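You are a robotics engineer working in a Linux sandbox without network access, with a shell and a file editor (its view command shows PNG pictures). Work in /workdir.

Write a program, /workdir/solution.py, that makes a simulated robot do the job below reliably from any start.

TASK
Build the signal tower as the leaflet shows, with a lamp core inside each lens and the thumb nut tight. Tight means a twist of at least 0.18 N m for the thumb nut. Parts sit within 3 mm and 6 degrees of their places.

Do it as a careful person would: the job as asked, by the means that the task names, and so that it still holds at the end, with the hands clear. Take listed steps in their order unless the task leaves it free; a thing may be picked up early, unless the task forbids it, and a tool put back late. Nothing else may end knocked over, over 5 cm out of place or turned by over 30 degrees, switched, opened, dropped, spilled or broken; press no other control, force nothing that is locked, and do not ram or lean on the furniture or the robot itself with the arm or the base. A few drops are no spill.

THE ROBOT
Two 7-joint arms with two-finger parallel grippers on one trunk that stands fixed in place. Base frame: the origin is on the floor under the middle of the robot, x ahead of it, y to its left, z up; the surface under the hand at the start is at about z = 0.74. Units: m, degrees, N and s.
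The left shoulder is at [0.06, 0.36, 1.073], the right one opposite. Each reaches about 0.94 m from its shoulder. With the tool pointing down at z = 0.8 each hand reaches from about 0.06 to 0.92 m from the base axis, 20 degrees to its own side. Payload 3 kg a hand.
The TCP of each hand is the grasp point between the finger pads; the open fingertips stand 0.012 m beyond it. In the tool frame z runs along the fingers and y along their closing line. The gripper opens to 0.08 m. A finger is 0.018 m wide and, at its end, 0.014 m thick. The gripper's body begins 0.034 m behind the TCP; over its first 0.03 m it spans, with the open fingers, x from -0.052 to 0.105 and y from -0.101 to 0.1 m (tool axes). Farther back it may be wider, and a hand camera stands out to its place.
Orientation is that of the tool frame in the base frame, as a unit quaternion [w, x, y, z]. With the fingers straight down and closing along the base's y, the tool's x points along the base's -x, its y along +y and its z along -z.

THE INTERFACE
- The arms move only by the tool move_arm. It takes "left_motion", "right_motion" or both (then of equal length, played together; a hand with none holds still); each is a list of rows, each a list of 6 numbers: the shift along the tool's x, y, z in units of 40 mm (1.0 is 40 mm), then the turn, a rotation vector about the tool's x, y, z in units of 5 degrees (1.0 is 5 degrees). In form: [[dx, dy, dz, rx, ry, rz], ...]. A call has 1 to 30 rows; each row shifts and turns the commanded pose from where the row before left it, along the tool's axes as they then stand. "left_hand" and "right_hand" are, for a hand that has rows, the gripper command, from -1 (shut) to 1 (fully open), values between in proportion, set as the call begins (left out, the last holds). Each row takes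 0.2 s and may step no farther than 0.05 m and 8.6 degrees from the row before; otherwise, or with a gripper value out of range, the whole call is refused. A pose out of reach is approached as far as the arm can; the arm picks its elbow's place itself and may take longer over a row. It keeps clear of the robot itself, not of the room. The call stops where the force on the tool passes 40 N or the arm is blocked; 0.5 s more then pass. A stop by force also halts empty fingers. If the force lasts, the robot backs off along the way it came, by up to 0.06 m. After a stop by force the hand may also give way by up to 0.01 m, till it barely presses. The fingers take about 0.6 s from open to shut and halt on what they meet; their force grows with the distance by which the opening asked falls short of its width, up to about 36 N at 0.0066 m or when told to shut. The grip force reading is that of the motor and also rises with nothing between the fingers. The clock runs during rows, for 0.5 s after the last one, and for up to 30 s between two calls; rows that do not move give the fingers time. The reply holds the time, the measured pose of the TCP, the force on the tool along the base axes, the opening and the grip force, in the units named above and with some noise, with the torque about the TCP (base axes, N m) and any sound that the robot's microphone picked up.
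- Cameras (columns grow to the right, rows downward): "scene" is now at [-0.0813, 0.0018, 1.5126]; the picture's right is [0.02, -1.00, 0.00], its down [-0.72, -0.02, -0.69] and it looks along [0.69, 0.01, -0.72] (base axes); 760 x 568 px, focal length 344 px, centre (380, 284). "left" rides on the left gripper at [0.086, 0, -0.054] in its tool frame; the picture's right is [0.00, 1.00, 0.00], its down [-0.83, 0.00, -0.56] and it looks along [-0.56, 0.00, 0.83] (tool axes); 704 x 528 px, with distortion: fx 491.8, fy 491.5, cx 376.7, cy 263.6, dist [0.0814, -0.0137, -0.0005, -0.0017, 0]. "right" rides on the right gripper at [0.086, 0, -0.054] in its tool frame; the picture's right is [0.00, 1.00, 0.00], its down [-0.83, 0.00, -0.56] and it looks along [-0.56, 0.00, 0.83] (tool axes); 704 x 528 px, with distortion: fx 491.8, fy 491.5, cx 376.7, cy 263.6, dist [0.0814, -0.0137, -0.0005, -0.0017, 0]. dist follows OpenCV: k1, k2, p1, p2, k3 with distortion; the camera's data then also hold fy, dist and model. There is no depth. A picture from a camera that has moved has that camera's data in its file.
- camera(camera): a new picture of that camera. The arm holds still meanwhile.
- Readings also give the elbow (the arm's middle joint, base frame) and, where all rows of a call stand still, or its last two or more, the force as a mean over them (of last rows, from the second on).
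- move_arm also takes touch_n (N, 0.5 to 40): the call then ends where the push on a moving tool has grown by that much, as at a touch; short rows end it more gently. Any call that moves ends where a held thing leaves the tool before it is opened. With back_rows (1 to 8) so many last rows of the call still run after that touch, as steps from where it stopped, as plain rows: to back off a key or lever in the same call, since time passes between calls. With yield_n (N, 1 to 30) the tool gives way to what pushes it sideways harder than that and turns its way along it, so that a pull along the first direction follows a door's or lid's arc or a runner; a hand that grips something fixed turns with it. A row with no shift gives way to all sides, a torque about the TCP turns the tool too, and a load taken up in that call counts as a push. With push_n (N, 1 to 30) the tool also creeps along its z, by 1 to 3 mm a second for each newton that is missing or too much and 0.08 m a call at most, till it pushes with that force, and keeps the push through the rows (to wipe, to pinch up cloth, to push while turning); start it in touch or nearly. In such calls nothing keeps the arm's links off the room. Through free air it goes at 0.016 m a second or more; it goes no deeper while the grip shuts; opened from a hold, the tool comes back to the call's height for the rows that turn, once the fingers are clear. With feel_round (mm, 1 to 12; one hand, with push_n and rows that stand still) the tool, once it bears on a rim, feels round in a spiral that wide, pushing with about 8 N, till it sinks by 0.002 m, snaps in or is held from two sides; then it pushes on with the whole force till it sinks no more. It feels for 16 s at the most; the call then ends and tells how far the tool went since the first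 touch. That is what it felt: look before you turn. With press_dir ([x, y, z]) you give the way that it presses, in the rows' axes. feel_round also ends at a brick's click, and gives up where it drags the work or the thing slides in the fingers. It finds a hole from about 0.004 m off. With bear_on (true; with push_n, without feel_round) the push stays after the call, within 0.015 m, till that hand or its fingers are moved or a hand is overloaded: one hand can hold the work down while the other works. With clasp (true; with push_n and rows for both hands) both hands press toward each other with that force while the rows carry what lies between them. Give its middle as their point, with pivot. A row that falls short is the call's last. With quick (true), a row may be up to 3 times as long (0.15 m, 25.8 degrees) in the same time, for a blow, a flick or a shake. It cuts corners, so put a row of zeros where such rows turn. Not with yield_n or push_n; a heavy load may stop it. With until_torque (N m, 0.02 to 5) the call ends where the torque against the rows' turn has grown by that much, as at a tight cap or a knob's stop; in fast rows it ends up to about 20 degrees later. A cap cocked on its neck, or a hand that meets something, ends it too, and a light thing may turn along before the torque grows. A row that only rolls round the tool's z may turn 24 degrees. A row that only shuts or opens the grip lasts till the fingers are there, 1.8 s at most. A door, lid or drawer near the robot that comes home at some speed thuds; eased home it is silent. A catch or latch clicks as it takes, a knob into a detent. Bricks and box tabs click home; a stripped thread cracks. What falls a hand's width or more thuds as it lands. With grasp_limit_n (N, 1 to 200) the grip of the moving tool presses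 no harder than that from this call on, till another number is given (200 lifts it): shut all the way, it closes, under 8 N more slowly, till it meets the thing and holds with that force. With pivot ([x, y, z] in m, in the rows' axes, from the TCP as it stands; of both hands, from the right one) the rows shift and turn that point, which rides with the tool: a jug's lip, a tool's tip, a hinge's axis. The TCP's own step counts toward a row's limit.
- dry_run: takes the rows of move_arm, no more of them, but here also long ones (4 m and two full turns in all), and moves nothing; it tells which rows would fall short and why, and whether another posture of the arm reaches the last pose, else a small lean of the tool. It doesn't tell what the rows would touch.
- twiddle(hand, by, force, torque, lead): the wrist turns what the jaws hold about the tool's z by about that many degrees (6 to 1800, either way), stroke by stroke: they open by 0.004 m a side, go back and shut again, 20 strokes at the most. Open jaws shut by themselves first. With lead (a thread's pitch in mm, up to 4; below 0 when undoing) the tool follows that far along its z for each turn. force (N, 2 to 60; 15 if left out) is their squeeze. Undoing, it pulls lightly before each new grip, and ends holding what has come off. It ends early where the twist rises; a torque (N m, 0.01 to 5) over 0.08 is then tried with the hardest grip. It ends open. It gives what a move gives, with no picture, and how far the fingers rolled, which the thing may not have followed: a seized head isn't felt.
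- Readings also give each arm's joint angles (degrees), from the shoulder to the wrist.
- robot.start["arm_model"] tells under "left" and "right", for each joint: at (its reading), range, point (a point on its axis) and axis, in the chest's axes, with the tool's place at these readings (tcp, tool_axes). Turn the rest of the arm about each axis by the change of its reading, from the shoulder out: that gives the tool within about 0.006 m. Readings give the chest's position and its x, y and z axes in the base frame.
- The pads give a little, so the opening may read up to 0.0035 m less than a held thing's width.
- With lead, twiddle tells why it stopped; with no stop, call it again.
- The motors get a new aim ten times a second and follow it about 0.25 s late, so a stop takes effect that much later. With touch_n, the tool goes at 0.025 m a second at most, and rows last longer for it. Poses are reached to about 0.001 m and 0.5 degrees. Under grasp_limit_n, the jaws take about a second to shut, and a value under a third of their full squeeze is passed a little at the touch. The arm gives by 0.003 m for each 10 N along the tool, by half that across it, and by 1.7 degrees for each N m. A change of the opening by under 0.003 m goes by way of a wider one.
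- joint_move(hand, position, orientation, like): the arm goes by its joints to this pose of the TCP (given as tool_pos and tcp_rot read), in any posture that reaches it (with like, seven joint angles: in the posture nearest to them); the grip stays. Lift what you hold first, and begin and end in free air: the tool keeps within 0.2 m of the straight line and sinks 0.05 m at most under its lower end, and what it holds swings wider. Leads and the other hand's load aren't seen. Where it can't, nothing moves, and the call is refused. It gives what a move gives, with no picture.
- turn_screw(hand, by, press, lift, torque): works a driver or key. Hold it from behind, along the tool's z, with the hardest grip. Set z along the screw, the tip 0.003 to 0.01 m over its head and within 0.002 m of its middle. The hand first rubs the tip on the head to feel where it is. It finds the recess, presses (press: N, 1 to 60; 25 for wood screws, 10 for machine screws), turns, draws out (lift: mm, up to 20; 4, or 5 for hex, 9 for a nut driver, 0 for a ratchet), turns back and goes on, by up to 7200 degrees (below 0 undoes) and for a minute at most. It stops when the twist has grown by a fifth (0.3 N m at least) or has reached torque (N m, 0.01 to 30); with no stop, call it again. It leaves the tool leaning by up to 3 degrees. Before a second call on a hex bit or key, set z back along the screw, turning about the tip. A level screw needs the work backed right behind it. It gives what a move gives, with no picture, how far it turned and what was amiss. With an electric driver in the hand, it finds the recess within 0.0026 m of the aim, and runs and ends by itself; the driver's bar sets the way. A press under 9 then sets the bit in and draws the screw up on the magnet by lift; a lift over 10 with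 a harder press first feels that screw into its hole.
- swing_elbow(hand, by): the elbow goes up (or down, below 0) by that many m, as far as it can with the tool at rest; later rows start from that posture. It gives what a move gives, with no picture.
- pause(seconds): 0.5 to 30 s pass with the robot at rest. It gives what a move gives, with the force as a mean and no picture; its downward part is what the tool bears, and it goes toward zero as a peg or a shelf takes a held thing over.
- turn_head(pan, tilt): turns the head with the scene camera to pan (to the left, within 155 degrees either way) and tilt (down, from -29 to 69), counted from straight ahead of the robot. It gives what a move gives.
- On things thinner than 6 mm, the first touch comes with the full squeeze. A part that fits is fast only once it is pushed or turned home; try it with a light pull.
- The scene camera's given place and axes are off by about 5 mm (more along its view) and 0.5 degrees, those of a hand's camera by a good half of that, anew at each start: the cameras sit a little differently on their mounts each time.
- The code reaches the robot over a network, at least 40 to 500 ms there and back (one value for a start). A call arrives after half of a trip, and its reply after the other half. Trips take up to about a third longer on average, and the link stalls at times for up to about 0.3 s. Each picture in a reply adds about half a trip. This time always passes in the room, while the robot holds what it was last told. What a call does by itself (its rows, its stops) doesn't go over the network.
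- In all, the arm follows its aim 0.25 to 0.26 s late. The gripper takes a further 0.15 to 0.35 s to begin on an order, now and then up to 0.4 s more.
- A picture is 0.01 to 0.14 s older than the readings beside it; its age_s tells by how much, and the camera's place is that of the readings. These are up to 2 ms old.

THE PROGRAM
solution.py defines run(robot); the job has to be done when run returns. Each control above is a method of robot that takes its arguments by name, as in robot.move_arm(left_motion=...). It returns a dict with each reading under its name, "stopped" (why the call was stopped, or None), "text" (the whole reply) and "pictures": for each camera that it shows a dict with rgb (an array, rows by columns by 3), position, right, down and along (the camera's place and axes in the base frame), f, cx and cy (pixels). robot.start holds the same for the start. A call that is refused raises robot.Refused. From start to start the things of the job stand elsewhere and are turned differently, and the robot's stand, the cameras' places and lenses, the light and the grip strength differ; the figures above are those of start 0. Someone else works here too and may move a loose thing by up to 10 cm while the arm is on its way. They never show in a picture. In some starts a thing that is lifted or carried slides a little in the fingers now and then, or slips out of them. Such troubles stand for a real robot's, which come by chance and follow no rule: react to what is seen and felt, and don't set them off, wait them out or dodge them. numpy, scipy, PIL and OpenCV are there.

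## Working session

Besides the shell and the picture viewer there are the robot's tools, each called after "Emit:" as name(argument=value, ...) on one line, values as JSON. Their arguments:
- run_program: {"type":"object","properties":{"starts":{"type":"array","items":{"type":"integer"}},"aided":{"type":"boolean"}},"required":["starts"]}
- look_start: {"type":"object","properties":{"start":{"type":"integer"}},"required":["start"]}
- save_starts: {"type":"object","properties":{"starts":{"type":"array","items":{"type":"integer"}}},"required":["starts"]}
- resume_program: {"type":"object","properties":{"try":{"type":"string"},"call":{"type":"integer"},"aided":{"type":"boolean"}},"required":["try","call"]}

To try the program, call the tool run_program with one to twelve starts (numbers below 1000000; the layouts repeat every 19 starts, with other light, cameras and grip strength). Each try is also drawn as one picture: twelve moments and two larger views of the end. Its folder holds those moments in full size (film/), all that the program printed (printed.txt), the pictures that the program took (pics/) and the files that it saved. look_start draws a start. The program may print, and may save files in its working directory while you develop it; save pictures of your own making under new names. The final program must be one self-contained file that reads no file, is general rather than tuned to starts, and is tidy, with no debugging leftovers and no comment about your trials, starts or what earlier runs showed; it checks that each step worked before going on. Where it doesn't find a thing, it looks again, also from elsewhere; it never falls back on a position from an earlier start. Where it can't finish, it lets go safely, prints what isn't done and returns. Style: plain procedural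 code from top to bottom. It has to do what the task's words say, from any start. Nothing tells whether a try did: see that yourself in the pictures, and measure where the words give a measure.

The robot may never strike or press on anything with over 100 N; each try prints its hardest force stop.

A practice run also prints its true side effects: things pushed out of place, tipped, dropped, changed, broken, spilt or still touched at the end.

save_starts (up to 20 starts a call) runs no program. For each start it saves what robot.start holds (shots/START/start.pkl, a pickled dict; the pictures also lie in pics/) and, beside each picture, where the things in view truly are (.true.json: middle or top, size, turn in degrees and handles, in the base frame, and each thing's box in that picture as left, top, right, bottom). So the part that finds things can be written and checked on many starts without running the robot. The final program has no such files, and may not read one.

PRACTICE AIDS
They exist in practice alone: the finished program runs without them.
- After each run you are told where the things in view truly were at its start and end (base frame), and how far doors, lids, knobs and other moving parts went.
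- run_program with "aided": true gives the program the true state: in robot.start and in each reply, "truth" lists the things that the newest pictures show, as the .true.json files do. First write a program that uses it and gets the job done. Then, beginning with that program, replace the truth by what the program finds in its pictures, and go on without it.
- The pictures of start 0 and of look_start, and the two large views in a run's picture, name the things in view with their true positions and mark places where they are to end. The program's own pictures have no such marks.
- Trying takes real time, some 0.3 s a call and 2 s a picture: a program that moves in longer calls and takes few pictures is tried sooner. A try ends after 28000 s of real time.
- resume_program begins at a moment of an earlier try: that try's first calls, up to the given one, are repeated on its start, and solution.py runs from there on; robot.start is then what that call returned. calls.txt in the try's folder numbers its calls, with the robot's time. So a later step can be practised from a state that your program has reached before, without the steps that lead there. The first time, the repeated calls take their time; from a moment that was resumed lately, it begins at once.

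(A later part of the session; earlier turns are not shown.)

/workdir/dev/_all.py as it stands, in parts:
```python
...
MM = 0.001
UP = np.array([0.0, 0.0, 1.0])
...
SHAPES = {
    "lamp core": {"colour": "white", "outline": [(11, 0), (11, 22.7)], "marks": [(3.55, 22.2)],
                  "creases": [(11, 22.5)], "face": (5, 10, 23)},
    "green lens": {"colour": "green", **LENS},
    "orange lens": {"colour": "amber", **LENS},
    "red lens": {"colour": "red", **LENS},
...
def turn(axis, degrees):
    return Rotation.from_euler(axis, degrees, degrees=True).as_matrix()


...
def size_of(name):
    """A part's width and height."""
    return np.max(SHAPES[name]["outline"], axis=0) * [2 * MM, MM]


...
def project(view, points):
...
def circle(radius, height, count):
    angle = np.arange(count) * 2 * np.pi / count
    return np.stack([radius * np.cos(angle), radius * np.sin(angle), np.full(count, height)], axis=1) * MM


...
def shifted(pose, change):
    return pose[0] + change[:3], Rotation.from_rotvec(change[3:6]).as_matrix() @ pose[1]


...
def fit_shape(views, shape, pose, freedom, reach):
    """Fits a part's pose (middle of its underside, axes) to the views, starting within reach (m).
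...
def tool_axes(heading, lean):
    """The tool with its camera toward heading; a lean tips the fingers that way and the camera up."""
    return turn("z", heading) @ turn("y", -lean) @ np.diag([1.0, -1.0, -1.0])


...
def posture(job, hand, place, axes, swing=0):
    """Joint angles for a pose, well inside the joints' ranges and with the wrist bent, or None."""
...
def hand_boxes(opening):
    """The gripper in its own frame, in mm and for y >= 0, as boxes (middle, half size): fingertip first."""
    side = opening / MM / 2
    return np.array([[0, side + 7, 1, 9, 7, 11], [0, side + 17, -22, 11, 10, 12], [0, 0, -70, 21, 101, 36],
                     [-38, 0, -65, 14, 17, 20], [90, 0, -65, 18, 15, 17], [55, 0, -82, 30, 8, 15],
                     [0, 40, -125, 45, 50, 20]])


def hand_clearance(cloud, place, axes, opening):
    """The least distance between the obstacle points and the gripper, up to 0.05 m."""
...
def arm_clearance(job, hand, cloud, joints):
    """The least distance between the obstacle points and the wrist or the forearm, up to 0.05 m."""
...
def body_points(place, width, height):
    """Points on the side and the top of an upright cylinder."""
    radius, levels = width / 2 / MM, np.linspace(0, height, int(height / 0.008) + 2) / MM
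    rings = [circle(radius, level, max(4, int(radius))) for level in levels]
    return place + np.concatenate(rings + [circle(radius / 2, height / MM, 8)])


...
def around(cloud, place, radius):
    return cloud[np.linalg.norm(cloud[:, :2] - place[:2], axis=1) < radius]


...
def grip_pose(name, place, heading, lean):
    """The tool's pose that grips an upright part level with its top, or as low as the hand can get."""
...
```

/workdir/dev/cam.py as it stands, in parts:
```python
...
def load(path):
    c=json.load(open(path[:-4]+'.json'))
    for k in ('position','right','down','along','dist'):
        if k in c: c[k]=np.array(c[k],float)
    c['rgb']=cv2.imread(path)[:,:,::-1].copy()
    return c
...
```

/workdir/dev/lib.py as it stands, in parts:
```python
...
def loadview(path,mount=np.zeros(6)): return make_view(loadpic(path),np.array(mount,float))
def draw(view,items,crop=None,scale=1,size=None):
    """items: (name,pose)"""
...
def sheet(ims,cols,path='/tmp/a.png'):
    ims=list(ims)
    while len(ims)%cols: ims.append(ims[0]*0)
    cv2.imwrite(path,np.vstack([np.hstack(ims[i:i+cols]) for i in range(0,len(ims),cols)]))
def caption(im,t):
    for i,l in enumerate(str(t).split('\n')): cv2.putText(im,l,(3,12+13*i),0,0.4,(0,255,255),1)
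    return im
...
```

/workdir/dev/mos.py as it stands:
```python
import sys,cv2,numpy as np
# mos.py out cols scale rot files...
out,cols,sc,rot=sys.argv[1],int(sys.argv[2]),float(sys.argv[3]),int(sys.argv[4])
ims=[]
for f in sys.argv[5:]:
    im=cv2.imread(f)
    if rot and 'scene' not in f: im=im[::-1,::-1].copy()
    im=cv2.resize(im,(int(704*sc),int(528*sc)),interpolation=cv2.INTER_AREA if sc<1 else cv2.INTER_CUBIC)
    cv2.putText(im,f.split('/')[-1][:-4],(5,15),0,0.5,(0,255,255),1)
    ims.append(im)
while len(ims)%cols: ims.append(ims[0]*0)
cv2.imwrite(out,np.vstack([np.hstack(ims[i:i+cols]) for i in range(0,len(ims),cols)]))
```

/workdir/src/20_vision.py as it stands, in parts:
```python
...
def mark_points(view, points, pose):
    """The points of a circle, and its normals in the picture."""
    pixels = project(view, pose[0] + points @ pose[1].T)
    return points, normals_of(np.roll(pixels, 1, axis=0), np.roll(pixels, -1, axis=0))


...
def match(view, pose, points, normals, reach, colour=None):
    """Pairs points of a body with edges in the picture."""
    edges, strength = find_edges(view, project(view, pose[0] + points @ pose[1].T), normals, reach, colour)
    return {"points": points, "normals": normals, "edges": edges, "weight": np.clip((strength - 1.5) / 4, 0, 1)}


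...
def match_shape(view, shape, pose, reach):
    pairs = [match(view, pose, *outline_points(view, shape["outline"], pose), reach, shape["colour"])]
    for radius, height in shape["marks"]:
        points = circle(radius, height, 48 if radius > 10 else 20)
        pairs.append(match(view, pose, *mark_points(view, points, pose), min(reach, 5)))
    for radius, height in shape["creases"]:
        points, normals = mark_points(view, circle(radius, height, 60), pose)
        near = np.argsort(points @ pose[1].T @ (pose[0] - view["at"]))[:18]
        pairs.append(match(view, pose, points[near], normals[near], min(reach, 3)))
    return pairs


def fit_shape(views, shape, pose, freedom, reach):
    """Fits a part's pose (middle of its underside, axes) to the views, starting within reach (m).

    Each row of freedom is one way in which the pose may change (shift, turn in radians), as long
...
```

View /tmp/a.png

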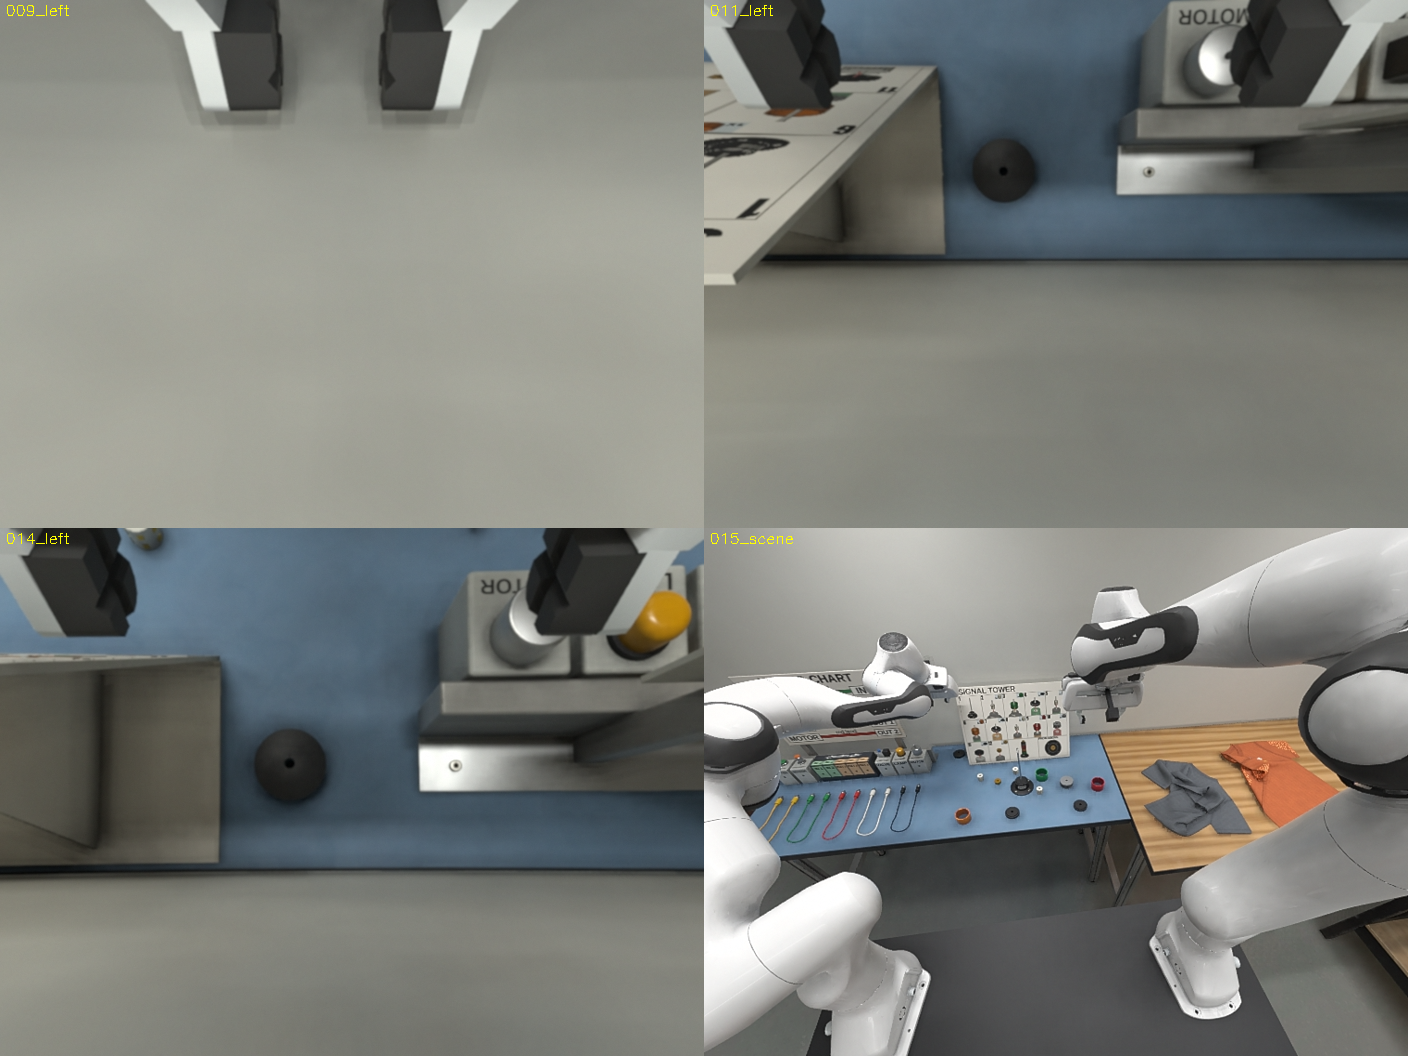

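```bash
cd /workdir && cat > dev/truegeo.py <<'E'
def box_pts(lo,hi,step=6):
    g=[np.linspace(a,b,max(2,int((b-a)/step)+1)) for a,b in zip(lo,hi)]
    P=np.stack(np.meshgrid(*g,indexing='ij'),-1).reshape(-1,3)
    keep=np.any((P==np.array(lo,float))|(P==np.array(hi,float)),axis=1); return P[keep]
def true_cloud(base,leaf=(0,0),slope=2.75):
    C=[box_pts((300,-400,0),(301,600,400),10),box_pts((126,365,0),(186,600,76)),box_pts((186,350,0),(204,600,72)),box_pts((204,350,0),(244,600,4)),box_pts((200,425,125),(206,600,400))]
    C.append(body_points(np.array([0.164,0.393,0.076]),0.034,0.028)*1000); C.append(body_points(np.array([0.164,0.393,0.1]),0.005,0.014)*1000); C.append(body_points(np.array([0.164,0.453,0.076]),0.03,0.035)*1000)
    z,y=np.meshgrid(np.linspace(0,287,60),np.linspace(-210,210,71))
    for d in (0,4): C.append(np.stack([146+d+z/slope+leaf[0],y+leaf[1],z],-1).reshape(-1,3))
    C.append(box_pts((147+leaf[0],-210+leaf[1],0),(292+leaf[0],210+leaf[1],5),10))
    return np.concatenate(C)/1000+base
E
cat > /tmp/t.py <<'E'
exec(open('/workdir/dev/lib.py').read()); exec(open('/workdir/dev/truegeo.py').read())
from scipy.optimize import least_squares
job=pickle.load(open(f'runs/009_start5/job09.pkl','rb'))
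v=loadview('runs/010_start5/pics/011_left.png',job['mount']['left'])
for uv in ((736-704,274),(734-704,284),(937-704,67)):
    s=least_squares(lambda x:project(v,np.array([x[0],0.235,x[1]]))-[703-uv[0],527-uv[1]],[0.9,0.9]); print(s.x-[0.648,0.74])
def search(name,base,rel,hand='left'):
    base=np.array([*base,0.74]); place=base+[*rel,0]; job['tower']=base
    cloud=true_cloud(base); near=around(cloud,place,0.25); res=[]
    for lean in range(-20,70,5):
        for h in range(0,360,5):
          for behind in (0,0.006)[:1+(size_of(name)[0]>0.04)]:
            p,ax=grip_pose(name,place,h,lean); p=p-behind*turn('z',h)[:,0]
            room=hand_clearance(near,p,ax,size_of(name)[0]+0.012)
            if room<0.0: continue
            best=None
            for sw in (0,25,-25,50,-50):
                q=posture(job,hand,p,ax,sw)
                if q is not None:
                    r=arm_clearance(job,hand,cloud,q)
                    if best is None or r>best[0]: best=(r,sw,q)
                elif sw==0: break
            if best is None: continue
            up=min(hand_clearance(near,p+UP*d,ax,size_of(name)[0]+0.012) for d in np.arange(0,0.25,0.015))
            res.append((round(min(room,best[0])*1000,1),round(room*1000,1),round(best[0]*1000,1),round(up*1000,1),h,lean,behind,best[1],np.round(best[2]).astype(int).tolist()))
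    print(name,rel); 
    for r in sorted(res)[::-1][:14]: print('  ',r)
search('top cover',(0.648,0.025),(0.226,0.26))
search('lamp core',(0.698,0.075),(0.171,0.277))
search('lamp core',(0.648,0.125),(0.198,0.26))
search('orange lens',(0.648,0.175),(0.117,0.319))
E
time python /tmp/t.py
```

```text
[0.251  0.2849]
[0.2533 0.2862]
[0.1477 0.0005]
top cover (0.226, 0.26)
   (np.float64(2.8), np.float64(2.8), np.float64(10.3), np.float64(0.1), 310, 35, 0.006, -50, [29, 80, -50, 62, 100, 56, 87])
   (np.float64(0.7), np.float64(0.7), np.float64(21.7), np.float64(-3.2), 310, 30, 0.006, -50, [29, 80, -50, 60, 93, 56, 92])
   (np.float64(0.7), np.float64(0.7), np.float64(14.2), np.float64(-1.8), 310, 35, 0, -50, [29, 81, -50, 61, 100, 56, 88])
lamp core (0.171, 0.277)
   (np.float64(4.6), np.float64(4.6), np.float64(50.0), np.float64(4.6), 130, -10, 0, 0, [-1, 73, 0, 49, 10, 53, -56])
   (np.float64(2.9), np.float64(2.9), np.float64(40.6), np.float64(2.9), 135, -5, 0, 0, [0, 78, 0, 38, 4, 60, -47])
lamp core (0.198, 0.26)
   (np.float64(14.8), np.float64(14.8), np.float64(47.1), np.float64(-13.4), 305, 20, 0, -25, [11, 68, -25, 64, 54, 50, 93])
   (np.float64(14.4), np.float64(14.4), np.float64(39.3), np.float64(-10.3), 310, 25, 0, -50, [25, 76, -50, 67, 87, 59, 87])
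   (np.float64(12.8), np.float64(12.8), np.float64(36.4), np.float64(-12.9), 305, 25, 0, -50, [23, 77, -50, 65, 86, 62, 83])
   (np.float64(11.2), np.float64(11.2), np.float64(45.5), np.float64(-14.5), 300, 20, 0, -25, [10, 69, -25, 62, 53, 53, 89])
   (np.float64(9.9), np.float64(9.9), np.float64(25.8), np.float64(-7.5), 305, 30, 0, -50, [23, 76, -50, 67, 92, 63, 79])
   (np.float64(9.8), np.float64(9.8), np.float64(42.5), np.float64(-7.9), 315, 25, 0, -50, [26, 76, -50, 68, 87, 57, 91])
   (np.float64(9.0), np.float64(9.0), np.float64(34.1), np.float64(-14.6), 300, 25, 0, -50, [22, 77, -50, 62, 85, 65, 80])
   (np.float64(8.9), np.float64(8.9), np.float64(39.9), np.float64(-14.4), 300, 15, 0, 0, [-4, 66, 0, 62, 19, 47, 104])
   (np.float64(7.9), np.float64(7.9), np.float64(44.3), np.float64(-14.8), 295, 20, 0, -25, [10, 70, -25, 60, 53, 56, 85])
   (np.float64(6.9), np.float64(6.9), np.float64(29.3), np.float64(-6.7), 310, 30, 0, -50, [25, 76, -50, 69, 93, 60, 82])
   (np.float64(6.5), np.float64(6.5), np.float64(47.7), np.float64(6.5), 135, -20, 0, 0, [-3, 63, 0, 70, 25, 37, -68])
   (np.float64(6.1), np.float64(6.1), np.float64(40.6), np.float64(-14.2), 295, 15, 0, 0, [-4, 67, 0, 60, 19, 49, 99])
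   (np.float64(5.9), np.float64(5.9), np.float64(22.9), np.float64(-9.0), 300, 30, 0, -50, [22, 77, -50, 64, 91, 66, 76])
   (np.float64(5.0), np.float64(5.0), np.float64(41.1), np.float64(-14.8), 290, 15, 0, 0, [-4, 68, 0, 58, 18, 52, 95])
orange lens (0.117, 0.319)
   (np.float64(22.3), np.float64(22.3), np.float64(50.0), np.float64(22.1), 30, 65, 0.006, 0, [-8, 48, 0, 101, -146, 37, -19])
   (np.float64(22.1), np.float64(22.1), np.float64(50.0), np.float64(21.9), 30, 60, 0.006, 0, [-9, 49, 0, 98, -143, 31, -22])
   (np.float64(21.2), np.float64(21.2), np.float64(50.0), np.float64(21.2), 30, 55, 0.006, 0, [-10, 50, 0, 96, -138, 24, -28])
   (np.float64(20.3), np.float64(20.3), np.float64(50.0), np.float64(20.3), 30, 50, 0.006, 0, [-12, 50, 0, 94, -131, 18, -36])
   (np.float64(18.5), np.float64(18.5), np.float64(50.0), np.float64(18.4), 20, 15, 0.006, 0, [-11, 49, 0, 97, -7, 19, -165])
   (np.float64(17.7), np.float64(17.7), np.float64(47.7), np.float64(17.7), 95, 20, 0.006, -25, [13, 58, -25, 83, 2, 43, -87])
   (np.float64(17.3), np.float64(17.3), np.float64(50.0), np.float64(17.3), 35, 65, 0.006, 0, [-7, 49, 0, 100, -138, 39, -22])
   (np.float64(16.6), np.float64(16.6), np.float64(50.0), np.float64(16.6), 210, -20, 0, 0, [-12, 50, 0, 97, -24, 15, 41])
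   (np.float64(16.4), np.float64(16.4), np.float64(50.0), np.float64(16.1), 30, 65, 0, 0, [-8, 49, 0, 99, -146, 37, -19])
   (np.float64(16.2), np.float64(16.2), np.float64(50.0), np.float64(15.9), 30, 60, 0, 0, [-9, 50, 0, 97, -143, 30, -23])
   (np.float64(16.1), np.float64(16.1), np.float64(50.0), np.float64(16.1), 35, 60, 0.006, 0, [-8, 49, 0, 98, -135, 33, -26])
   (np.float64(16.0), np.float64(16.0), np.float64(50.0), np.float64(15.8), 30, 50, 0, 0, [-12, 51, 0, 92, -130, 18, -37])
   (np.float64(15.8), np.float64(15.8), np.float64(50.0), np.float64(15.8), 30, 55, 0, 0, [-11, 50, 0, 94, -138, 24, -28])
   (np.float64(15.5), np.float64(15.5), np.float64(50.0), np.float64(15.5), 95, 20, 0, 0, [-7, 55, 0, 81, -28, 46, -72])
real	3m9.137s
user	3m5.437s
sys	0m0.133s
```

```bash
cd /workdir && cat > /tmp/t2.py <<'E'
exec(open('/workdir/dev/lib.py').read()); exec(open('/workdir/dev/truegeo.py').read())
job=pickle.load(open(f'runs/009_start5/job09.pkl','rb'))
S=0.003; LO=np.array([-0.12,0.0,-0.03]); N=np.array([170,200,150])
g=np.stack(np.meshgrid(*[LO[i]+S*np.arange(N[i]) for i in range(3)],indexing='ij'),-1)*1000
x,y,z=g[...,0],g[...,1],g[...,2]
solid=(x>=300)|((x>126)&(x<186)&(y>365)&(z<76))|((x>186)&(x<204)&(y>350)&(z<72))|((x>204)&(x<244)&(y>350)&(z<4))|((x>200)&(x<206)&(y>425)&(z>125))
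solid|=(np.hypot(x-164,y-393)<17)&(z<104)|(np.hypot(x-164,y-393)<3)&(z<114)|(np.hypot(x-164,y-453)<15)&(z<112)
solid|=(y<210)&(z<287)&(x>146+z/2.75)&(x<292)
D=(distance_transform_edt(~solid)-distance_transform_edt(solid))*S
def dist(P):
    i=np.clip(np.rint((P-LO)/S).astype(int),0,N-1); return D[i[...,0],i[...,1],i[...,2]]
def hand_pts(op):
    C=[box_pts(b[:3]-b[3:],b[:3]+b[3:],14) for b in hand_boxes(op)]
    n=len(C[0]); C=np.concatenate(C+[circle(48,h,16)*1000 for h in range(-250,-149,25)])/1000
    return np.concatenate([C,C*[1,-1,1]])
def search(name,base,rel,mode,hand='left'):
    base=np.array([*base,0.74]); job['tower']=base; w,hh=size_of(name); res=[]
    op=0 if mode=='press' else w+0.012
    H=hand_pts(op); tip=H[:,2]>-0.011
    for roll in ((0,) if mode=='grip' else range(-30,31,5) if mode=='press' else range(-20,21,5)):
      for lean in range(-25,70,5):
        for h in range(0,360,5):
            ax=tool_axes(h,lean)@turn('x',roll); W=H@ax.T
            if mode=='press':
                low=W[tip][W[tip][:,2]<W[tip][:,2].min()+0.0005].mean(0); p=np.array([*rel,hh])-low
            else:
                p=np.array([*rel,max(hh*0.8,0.002-W[tip][:,2].min())])
            P=W+p
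            if P[~tip][:,2].min()<0.005: continue
            room=dist(P).min()
            if room<0.0: continue
            drag=min(dist(P+[-d,0,0]).min() for d in (0.02,0.04,0.06,0.08,0.1))
            up=min(dist(P+[0,0,d]).min() for d in np.arange(0.02,0.25,0.02))
            back=min(dist(P-d*ax[:,2]).min() for d in np.arange(0.02,0.25,0.02))
            res.append((round(room*1000,1),round(drag*1000,1),round(up*1000,1),round(back*1000,1),h,lean,roll,p,ax))
    print(name,rel,mode); k=0
    for r in sorted(res,key=lambda r:-min(r[0],r[1] if mode=='press' else max(r[1:4]))-0.01*r[0]):
        qs=[posture(job,hand,base+r[7],r[8],sw) for sw in (0,-25,25,-50)]
        qs=[(round(arm_clearance(job,hand,true_cloud(base),q)*1000),np.round(q).astype(int).tolist()) for q in qs if q is not None]
        if qs:
            print('  ',[float(a) for a in r[:7]],max(qs)); k+=1
            if k>6: break
search('top cover',(0.648,0.025),(0.226,0.26),'grip')
search('top cover',(0.648,0.025),(0.226,0.26),'press')
search('lamp core',(0.698,0.075),(0.171,0.277),'roll')
search('lamp core',(0.648,0.125),(0.198,0.26),'roll')
E
time python /tmp/t2.py
```

```text
top cover (0.226, 0.26) grip
top cover (0.226, 0.26) press
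   [3.0, -3.0, 3.0, -3.0, 135.0, -25.0, 5.0] (47, [29, 79, -50, 57, 85, 60, -77])
   [3.0, -9.0, 3.0, -3.0, 300.0, 45.0, 15.0] (2, [32, 79, -50, 68, 118, 50, 68])
   [3.0, -9.0, 6.0, 3.0, 295.0, 45.0, 20.0] (3, [33, 78, -50, 69, 121, 50, 62])
   [3.0, -10.8, 3.0, -3.0, 325.0, 35.0, -10.0] (25, [31, 78, -50, 65, 100, 58, 99])
   [6.0, -12.0, 6.0, -3.0, 315.0, 40.0, 0.0] (14, [32, 78, -50, 66, 107, 53, 86])
   [3.0, -15.0, 6.7, 3.0, 320.0, 40.0, 0.0] (20, [33, 78, -50, 68, 108, 50, 89])
   [3.0, -15.0, 6.0, 6.7, 310.0, 40.0, 10.0] (17, [33, 79, -50, 67, 110, 46, 81])
lamp core (0.171, 0.277) roll
   [21.2, 24.0, 24.2, 24.0, 255.0, 5.0, 20.0] (50, [28, 79, -50, 62, 78, 51, 43])
   [21.0, 24.0, 22.0, 24.0, 250.0, 5.0, 20.0] (50, [27, 79, -50, 61, 79, 53, 38])
   [19.2, 27.7, 25.8, 27.0, 260.0, 5.0, 20.0] (50, [28, 79, -50, 63, 78, 49, 48])
   [18.5, 21.0, 21.0, 23.6, 255.0, 5.0, 15.0] (50, [25, 80, -50, 56, 72, 56, 48])
   [18.2, 21.0, 20.3, 21.0, 245.0, 5.0, 20.0] (47, [26, 79, -50, 59, 79, 55, 33])
   [18.2, 21.0, 23.4, 19.2, 255.0, 10.0, 20.0] (45, [-18, 69, 25, 65, -11, 34, 74])
   [18.0, 19.0, 18.0, 21.0, 250.0, 5.0, 15.0] (50, [24, 81, -50, 55, 72, 57, 43])
lamp core (0.198, 0.26) roll
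   [10.8, 3.0, 10.8, 13.4, 130.0, -25.0, -10.0] (50, [30, 75, -50, 74, 91, 47, -96])
   [10.8, -9.0, 10.8, 10.8, 135.0, -25.0, 0.0] (40, [26, 76, -50, 68, 88, 57, -89])
   [10.8, -9.0, 10.8, -3.0, 140.0, -20.0, 10.0] (37, [20, 79, -50, 57, 80, 68, -77])
   [9.9, -15.0, 13.7, -3.0, 145.0, -20.0, 15.0] (25, [18, 80, -50, 55, 82, 72, -73])
   [9.5, 4.2, 12.0, 12.7, 130.0, -20.0, -10.0] (43, [30, 76, -50, 72, 83, 47, -91])
   [9.5, -9.0, 10.8, -3.0, 140.0, -15.0, 10.0] (46, [-5, 69, 0, 56, 22, 54, -59])
   [9.5, 15.0, 12.0, 9.0, 245.0, 15.0, 20.0] (36, [22, 77, -50, 62, 84, 65, 28])
real	0m35.757s
user	0m31.623s
sys	0m1.056s
```

```bash
cd /workdir && sed -e 's/(y<210)/(y<172)/' -e 's/true_cloud(base)/true_cloud(base,(0,-38))/' -e '/^search/d' /tmp/t2.py > /tmp/t3.py && cat >> /tmp/t3.py <<'E'
search('top cover',(0.648,0.025),(0.226,0.26),'grip')
search('top cover',(0.648,0.025),(0.226,0.26),'press')
search('lamp core',(0.698,0.075),(0.171,0.277),'grip')
search('lamp core',(0.648,0.125),(0.198,0.26),'grip')
search('lamp core',(0.648,0.125),(0.198,0.26),'roll')
E
time python /tmp/t3.py; python dev/mos.py /tmp/a.png 2 1.2 0 runs/009_start1/pics/000_scene.png runs/009_start3/pics/000_scene.png
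```

```text
top cover (0.226, 0.26) grip
   [9.0, -6.0, 9.0, 8.5, 320.0, 30.0, 0.0] (32, [32, 80, -50, 62, 93, 50, 101])
   [6.7, -12.4, 12.0, 8.5, 320.0, 35.0, 0.0] (23, [32, 80, -50, 64, 101, 49, 95])
   [6.0, -8.5, 6.0, 3.0, 140.0, -25.0, 0.0] (42, [30, 81, -50, 59, 85, 52, -72])
   [3.0, -8.5, 4.2, 12.7, 145.0, -25.0, 0.0] (46, [31, 81, -50, 60, 85, 49, -67])
   [3.0, -3.0, 3.0, 6.0, 140.0, -20.0, 0.0] (50, [18, 73, -25, 56, 51, 44, -61])
   [3.0, -9.0, 3.0, 8.5, 145.0, -20.0, 0.0] (50, [19, 73, -25, 58, 50, 42, -56])
   [3.0, -12.0, 3.0, -3.0, 315.0, 30.0, 0.0] (29, [30, 80, -50, 60, 93, 53, 97])
top cover (0.226, 0.26) press
   [12.0, 12.0, 12.0, 15.0, 305.0, 30.0, 25.0] (50, [38, 80, -50, 68, 101, 30, 84])
   [9.5, 12.0, 12.0, 9.0, 50.0, 15.0, -30.0] (50, [37, 80, -50, 66, 92, 35, -174])
   [9.5, 12.0, 12.0, 9.0, 230.0, -15.0, 30.0] (50, [37, 80, -50, 66, 92, 35, 6])
   [9.0, 12.0, 9.0, 12.0, 125.0, -25.0, -30.0] (50, [40, 81, -50, 68, 92, 24, -88])
   [9.0, 9.0, 9.0, 9.0, 120.0, -20.0, -30.0] (50, [39, 81, -50, 67, 86, 26, -90])
   [9.0, 15.0, 9.0, 13.1, 125.0, -20.0, -30.0] (50, [40, 81, -50, 67, 81, 24, -80])
   [9.0, 15.0, 9.0, 16.2, 55.0, 15.0, -30.0] (50, [37, 80, -50, 66, 90, 33, -167])
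lamp core (0.171, 0.277) grip
   [15.0, 6.7, 15.0, 3.0, 290.0, 15.0, 0.0] (39, [8, 79, -25, 40, 44, 62, 93])
   [15.0, 3.0, 15.0, -3.0, 295.0, 15.0, 0.0] (40, [17, 85, -50, 42, 71, 67, 93])
   [12.7, -3.0, 18.0, 3.0, 300.0, 15.0, 0.0] (41, [19, 84, -50, 45, 71, 66, 97])
   [12.7, -3.0, 19.0, -3.0, 295.0, 20.0, 0.0] (30, [18, 84, -50, 46, 77, 67, 88])
   [12.0, 6.0, 12.0, 9.5, 295.0, 10.0, 0.0] (50, [9, 80, -25, 39, 38, 62, 102])
   [10.8, 3.0, 16.2, -3.0, 285.0, 20.0, 0.0] (27, [-3, 79, 0, 38, 23, 60, 91])
   [10.8, -3.0, 16.2, -3.0, 290.0, 20.0, 0.0] (28, [16, 85, -50, 42, 76, 69, 85])
lamp core (0.198, 0.26) grip
   [19.4, -6.0, 21.6, 21.2, 140.0, -15.0, 0.0] (50, [13, 67, -25, 66, 47, 45, -67])
   [18.0, -3.0, 18.0, 17.0, 315.0, 20.0, 0.0] (49, [13, 67, -25, 67, 55, 45, 101])
   [18.0, -6.0, 18.0, -3.0, 305.0, 25.0, 0.0] (34, [23, 77, -50, 64, 86, 62, 83])
   [17.5, -6.7, 21.0, 6.7, 310.0, 25.0, 0.0] (37, [25, 77, -50, 66, 87, 59, 87])
   [17.2, -3.0, 22.8, 21.6, 140.0, -10.0, 0.0] (50, [12, 69, -25, 62, 40, 49, -61])
   [15.3, 3.0, 18.0, 18.0, 140.0, -5.0, 0.0] (50, [-2, 68, 0, 57, 4, 51, -45])
   [15.0, -9.0, 20.1, 14.1, 140.0, -20.0, 0.0] (50, [13, 67, -25, 68, 55, 43, -74])
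lamp core (0.198, 0.26) roll
   [21.0, -6.7, 21.0, -3.0, 315.0, 20.0, -5.0] (42, [22, 78, -50, 61, 80, 64, 98])
   [20.1, 13.4, 20.1, 23.4, 130.0, -20.0, -20.0] (50, [35, 76, -50, 76, 88, 35, -93])
   [20.1, 17.5, 20.1, 25.5, 130.0, -15.0, -20.0] (50, [35, 76, -50, 75, 78, 35, -86])
   [20.1, 3.0, 24.2, 25.1, 135.0, -20.0, -15.0] (50, [33, 76, -50, 75, 84, 39, -85])
   [20.1, 6.7, 24.2, 29.1, 135.0, -15.0, -15.0] (50, [33, 76, -50, 74, 75, 40, -79])
   [20.1, -3.0, 20.1, 22.4, 135.0, -20.0, -10.0] (50, [31, 76, -50, 72, 83, 45, -85])
   [20.1, -3.0, 20.1, 23.4, 135.0, -15.0, -10.0] (50, [30, 76, -50, 70, 75, 46, -79])
real	0m38.750s
user	0m34.781s
sys	0m1.522s
```

```bash
cd /workdir && cat > /tmp/t.py <<'E'
exec(open('/workdir/dev/lib.py').read())
r='009_start5'
job=pickle.load(open(f'runs/{r}/job07.pkl','rb'))
ims=[]
for n,name in ((177,'red lens'),(180,'red lens'),(70,'green lens')):
    v=loadview(f'runs/{r}/pics/{n:03d}_right.png',job['mount']['right'])
    at,axes=v['tool']; p,ax=grip_pose(name,np.array([0,0,0.]),0,62)
    start=at+axes@(ax.T@(-p)),axes@ax.T
    up, across = start[1][:, 2], axes[:, 1]
    ways = np.zeros((4, 6)); ways[:3, :3] = np.cross(across, up), across, up
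    ways[3] = np.concatenate([np.cross(across, start[0] - at), across])
    for sp,t0 in (([2,1,1,25],0),([4,1,4,150],0),([4,1,4,150],-12)):
        pose,s=fit_shape([v],SHAPES[name],shifted(start,np.array([0,0,0,np.radians(t0)])@ways),ways*np.array(sp)[:,None]*MM,0.003)
        t=np.degrees(Rotation.from_matrix(pose[1] @ start[1].T).as_rotvec() @ across)
        ims.append(caption(draw(v,[(name,pose)],crop=0.042,size=480),'%d %.2f tilt %.1f %s'%(n,s,t,np.round((pose[0]-start[0])/MM,1))))
sheet(ims,3)
E
python /tmp/t.py
```

```text
(no output)
```

View /tmp/a.png

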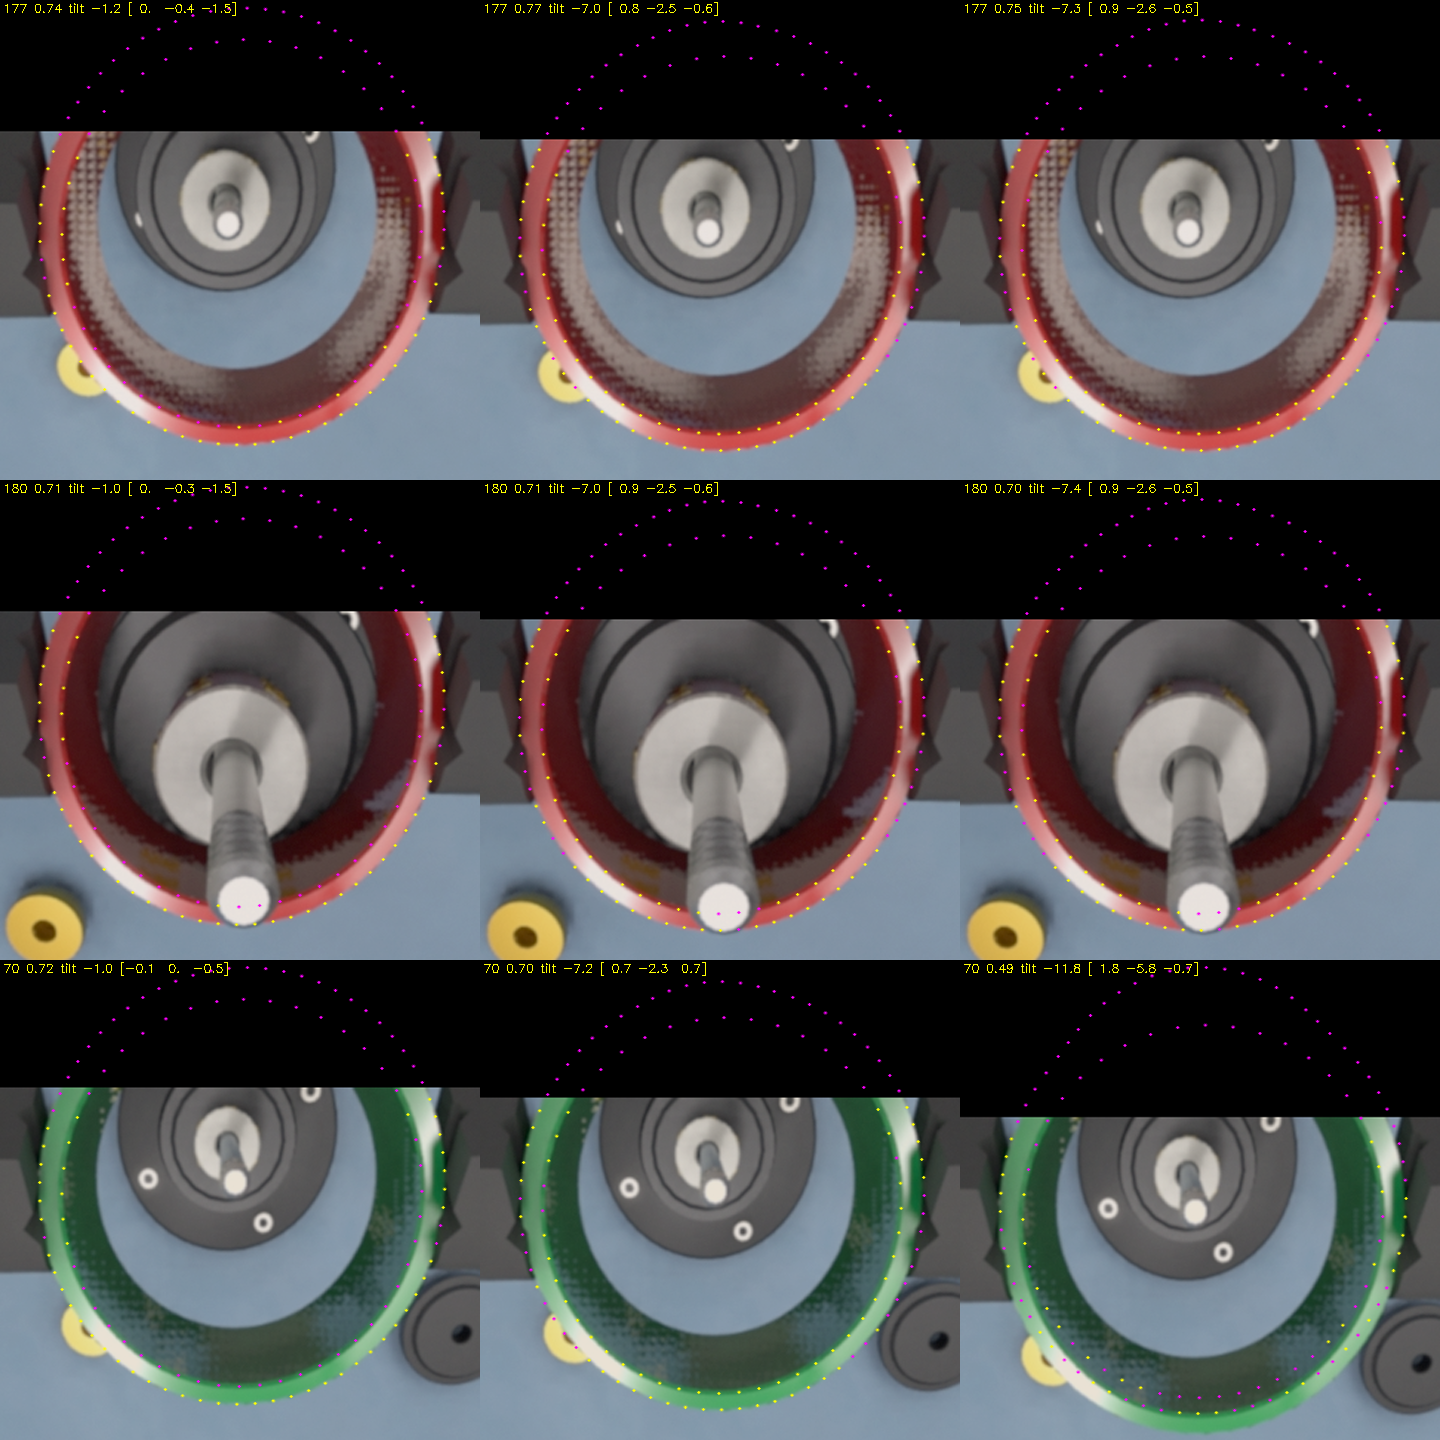

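```bash
cd /workdir && python - <<'E'
p='src/20_vision.py'; s=open(p).read()
s=s.replace('''        pairs.append(match(view, pose, points[near], normals[near], min(reach, 3)))
    return pairs
''','''        pairs.append(match(view, pose, points[near], normals[near], min(reach, 3)))
    for radius, height in shape.get("bore", []):
        points, normals = mark_points(view, circle(radius, height, 60), pose)
        far = np.argsort(points @ pose[1].T @ (view["at"] - pose[0]))[:24]
        pairs.append(match(view, pose, points[far], normals[far], reach))
    return pairs
''')
open(p,'w').write(s)
E
cat > /tmp/t.py <<'E'
exec(open('/workdir/dev/lib.py').read())
import re
def pics_at(r,tag):
    """pictures belonging to trace lines with this tag: (step name, time, file)"""
    calls=[l.split() for l in open(f'runs/{r}/calls.txt') if l.split() and l.split()[0].isdigit()]
    cams=[float(w[1]) for w in calls if w[3]=='camera']
    files=sorted(f for f in glob.glob(f'runs/{r}/pics/*.png') if '/000_' not in f)
    assert len(files)==len(cams),(len(files),len(cams))
    out=[]
    for l in open(f'runs/{r}/printed.txt'):
        if l.startswith('====='): step=l.strip().split(' ',3)[3]
        if tag in l and 'WIDE' not in l:
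            t=float(l.split()[0]); out.append((step,t,files[int(np.searchsorted(cams,t-0.01))]))
    return out
ims=[]
for r in ('009_start1','009_start2','009_start3','009_start5'):
    job=pickle.load(open(f'runs/{r}/job01.pkl','rb'))
    for name,t,f in pics_at(r,'IN HAND'):
        if 'lens' not in name: continue
        hand=f.split('_')[-1][:-4]; v=loadview(f,job['mount'][hand])
        at,axes=v['tool']; p,ax=grip_pose(name,np.array([0,0,0.]),0,62)
        start=at+axes@(ax.T@(-p)),axes@ax.T
        up, across = start[1][:, 2], axes[:, 1]
        ways = np.zeros((4, 6)); ways[:3, :3] = np.cross(across, up), across, up
        ways[3] = np.concatenate([np.cross(across, start[0] - at), across]); o=[]
        for rb in (21.8,22.2,22.6):
            SHAPES[name]={**SHAPES[name],'bore':[(rb,0)]}
            pose,s=fit_shape([v],SHAPES[name],start,ways*np.array([4,1,4,150])[:,None]*MM,0.003)
            tl=np.degrees(Rotation.from_matrix(pose[1] @ start[1].T).as_rotvec() @ across)
            o.append('%.2f t%5.1f z%5.1f'%(s,tl,(pose[0]-start[0])[2]/MM))
        print(r,name,t,o)
E
python /tmp/t.py; sed -n '/^def pics_at/,/return out/p' /tmp/t.py >> dev/lib.py
```

```text
009_start1 green lens 125.2 ['0.94 t  1.4 z -2.4', '0.92 t  0.5 z -2.4', '0.92 t -0.5 z -2.4']
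009_start1 green lens 133.4 ['0.79 t  1.0 z -2.3', '0.85 t  0.3 z -2.3', '0.87 t -0.9 z -2.3']
009_start1 orange lens 213.8 ['0.95 t  1.4 z -1.9', '0.96 t  0.4 z -1.9', '0.94 t -0.5 z -1.9']
009_start1 orange lens 220.5 ['0.85 t  1.4 z -1.9', '0.86 t  0.5 z -1.9', '0.84 t -0.5 z -1.9']
009_start1 red lens 312.7 ['0.89 t  1.2 z -2.0', '0.94 t  0.2 z -2.3', '0.94 t -0.8 z -2.3']
009_start1 red lens 380.6 ['0.89 t  0.9 z -1.4', '0.89 t -0.0 z -1.4', '0.88 t -0.9 z -1.3']
009_start1 red lens 385.8 ['0.91 t  1.1 z -1.4', '0.89 t  0.1 z -1.4', '0.88 t -0.9 z -1.3']
009_start2 green lens 125.6 ['0.96 t  1.3 z -0.1', '0.97 t  0.3 z -0.1', '0.98 t -0.6 z -0.1']
009_start2 green lens 133.8 ['0.75 t  1.6 z -0.2', '0.77 t  0.1 z -0.2', '0.77 t -1.2 z -0.3']
009_start2 orange lens 253.9 ['0.94 t  1.1 z -1.1', '0.93 t  0.3 z -1.1', '0.93 t -0.8 z -1.1']
009_start2 orange lens 261.5 ['0.87 t  1.2 z -1.1', '0.88 t  0.3 z -1.1', '0.83 t -1.0 z -1.1']
009_start2 red lens 359.0 ['0.93 t  1.3 z -0.2', '0.94 t  0.4 z -0.2', '0.97 t -0.6 z -0.3']
009_start2 red lens 364.1 ['0.89 t  1.7 z -0.2', '0.91 t  0.5 z -0.2', '0.95 t -0.8 z -0.4']
009_start3 green lens 167.9 ['0.93 t  1.2 z -1.4', '0.94 t  0.2 z -1.4', '0.96 t -0.7 z -1.4']
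009_start3 green lens 177.1 ['0.82 t  1.2 z -1.4', '0.81 t  0.1 z -1.4', '0.84 t -1.9 z -1.3']
009_start3 orange lens 275.0 ['0.87 t  1.2 z  0.2', '0.88 t  0.2 z  0.2', '0.89 t -0.8 z  0.2']
009_start3 orange lens 282.5 ['0.76 t  1.0 z  0.3', '0.76 t  0.1 z  0.3', '0.75 t -0.9 z  0.3']
009_start5 green lens 122.5 ['0.73 t  1.3 z -0.5', '0.75 t  0.4 z -0.5', '0.76 t -0.5 z -0.5']
009_start5 green lens 130.8 ['0.68 t -3.5 z -0.3', '0.71 t -4.0 z -0.2', '0.69 t -4.9 z  0.1']
009_start5 orange lens 218.8 ['0.90 t  1.3 z -2.1', '0.89 t  0.2 z -2.3', '0.85 t -0.8 z -2.3']
009_start5 orange lens 225.5 ['0.78 t  1.2 z -2.2', '0.78 t  0.0 z -2.3', '0.80 t -1.1 z -2.3']
009_start5 red lens 307.8 ['0.66 t  0.8 z -1.1', '0.74 t  0.0 z -1.6', '0.74 t -0.9 z -1.7']
009_start5 red lens 313.0 ['0.72 t -2.6 z -1.5', '0.71 t -3.4 z -1.4', '0.78 t -4.2 z -1.3']
```

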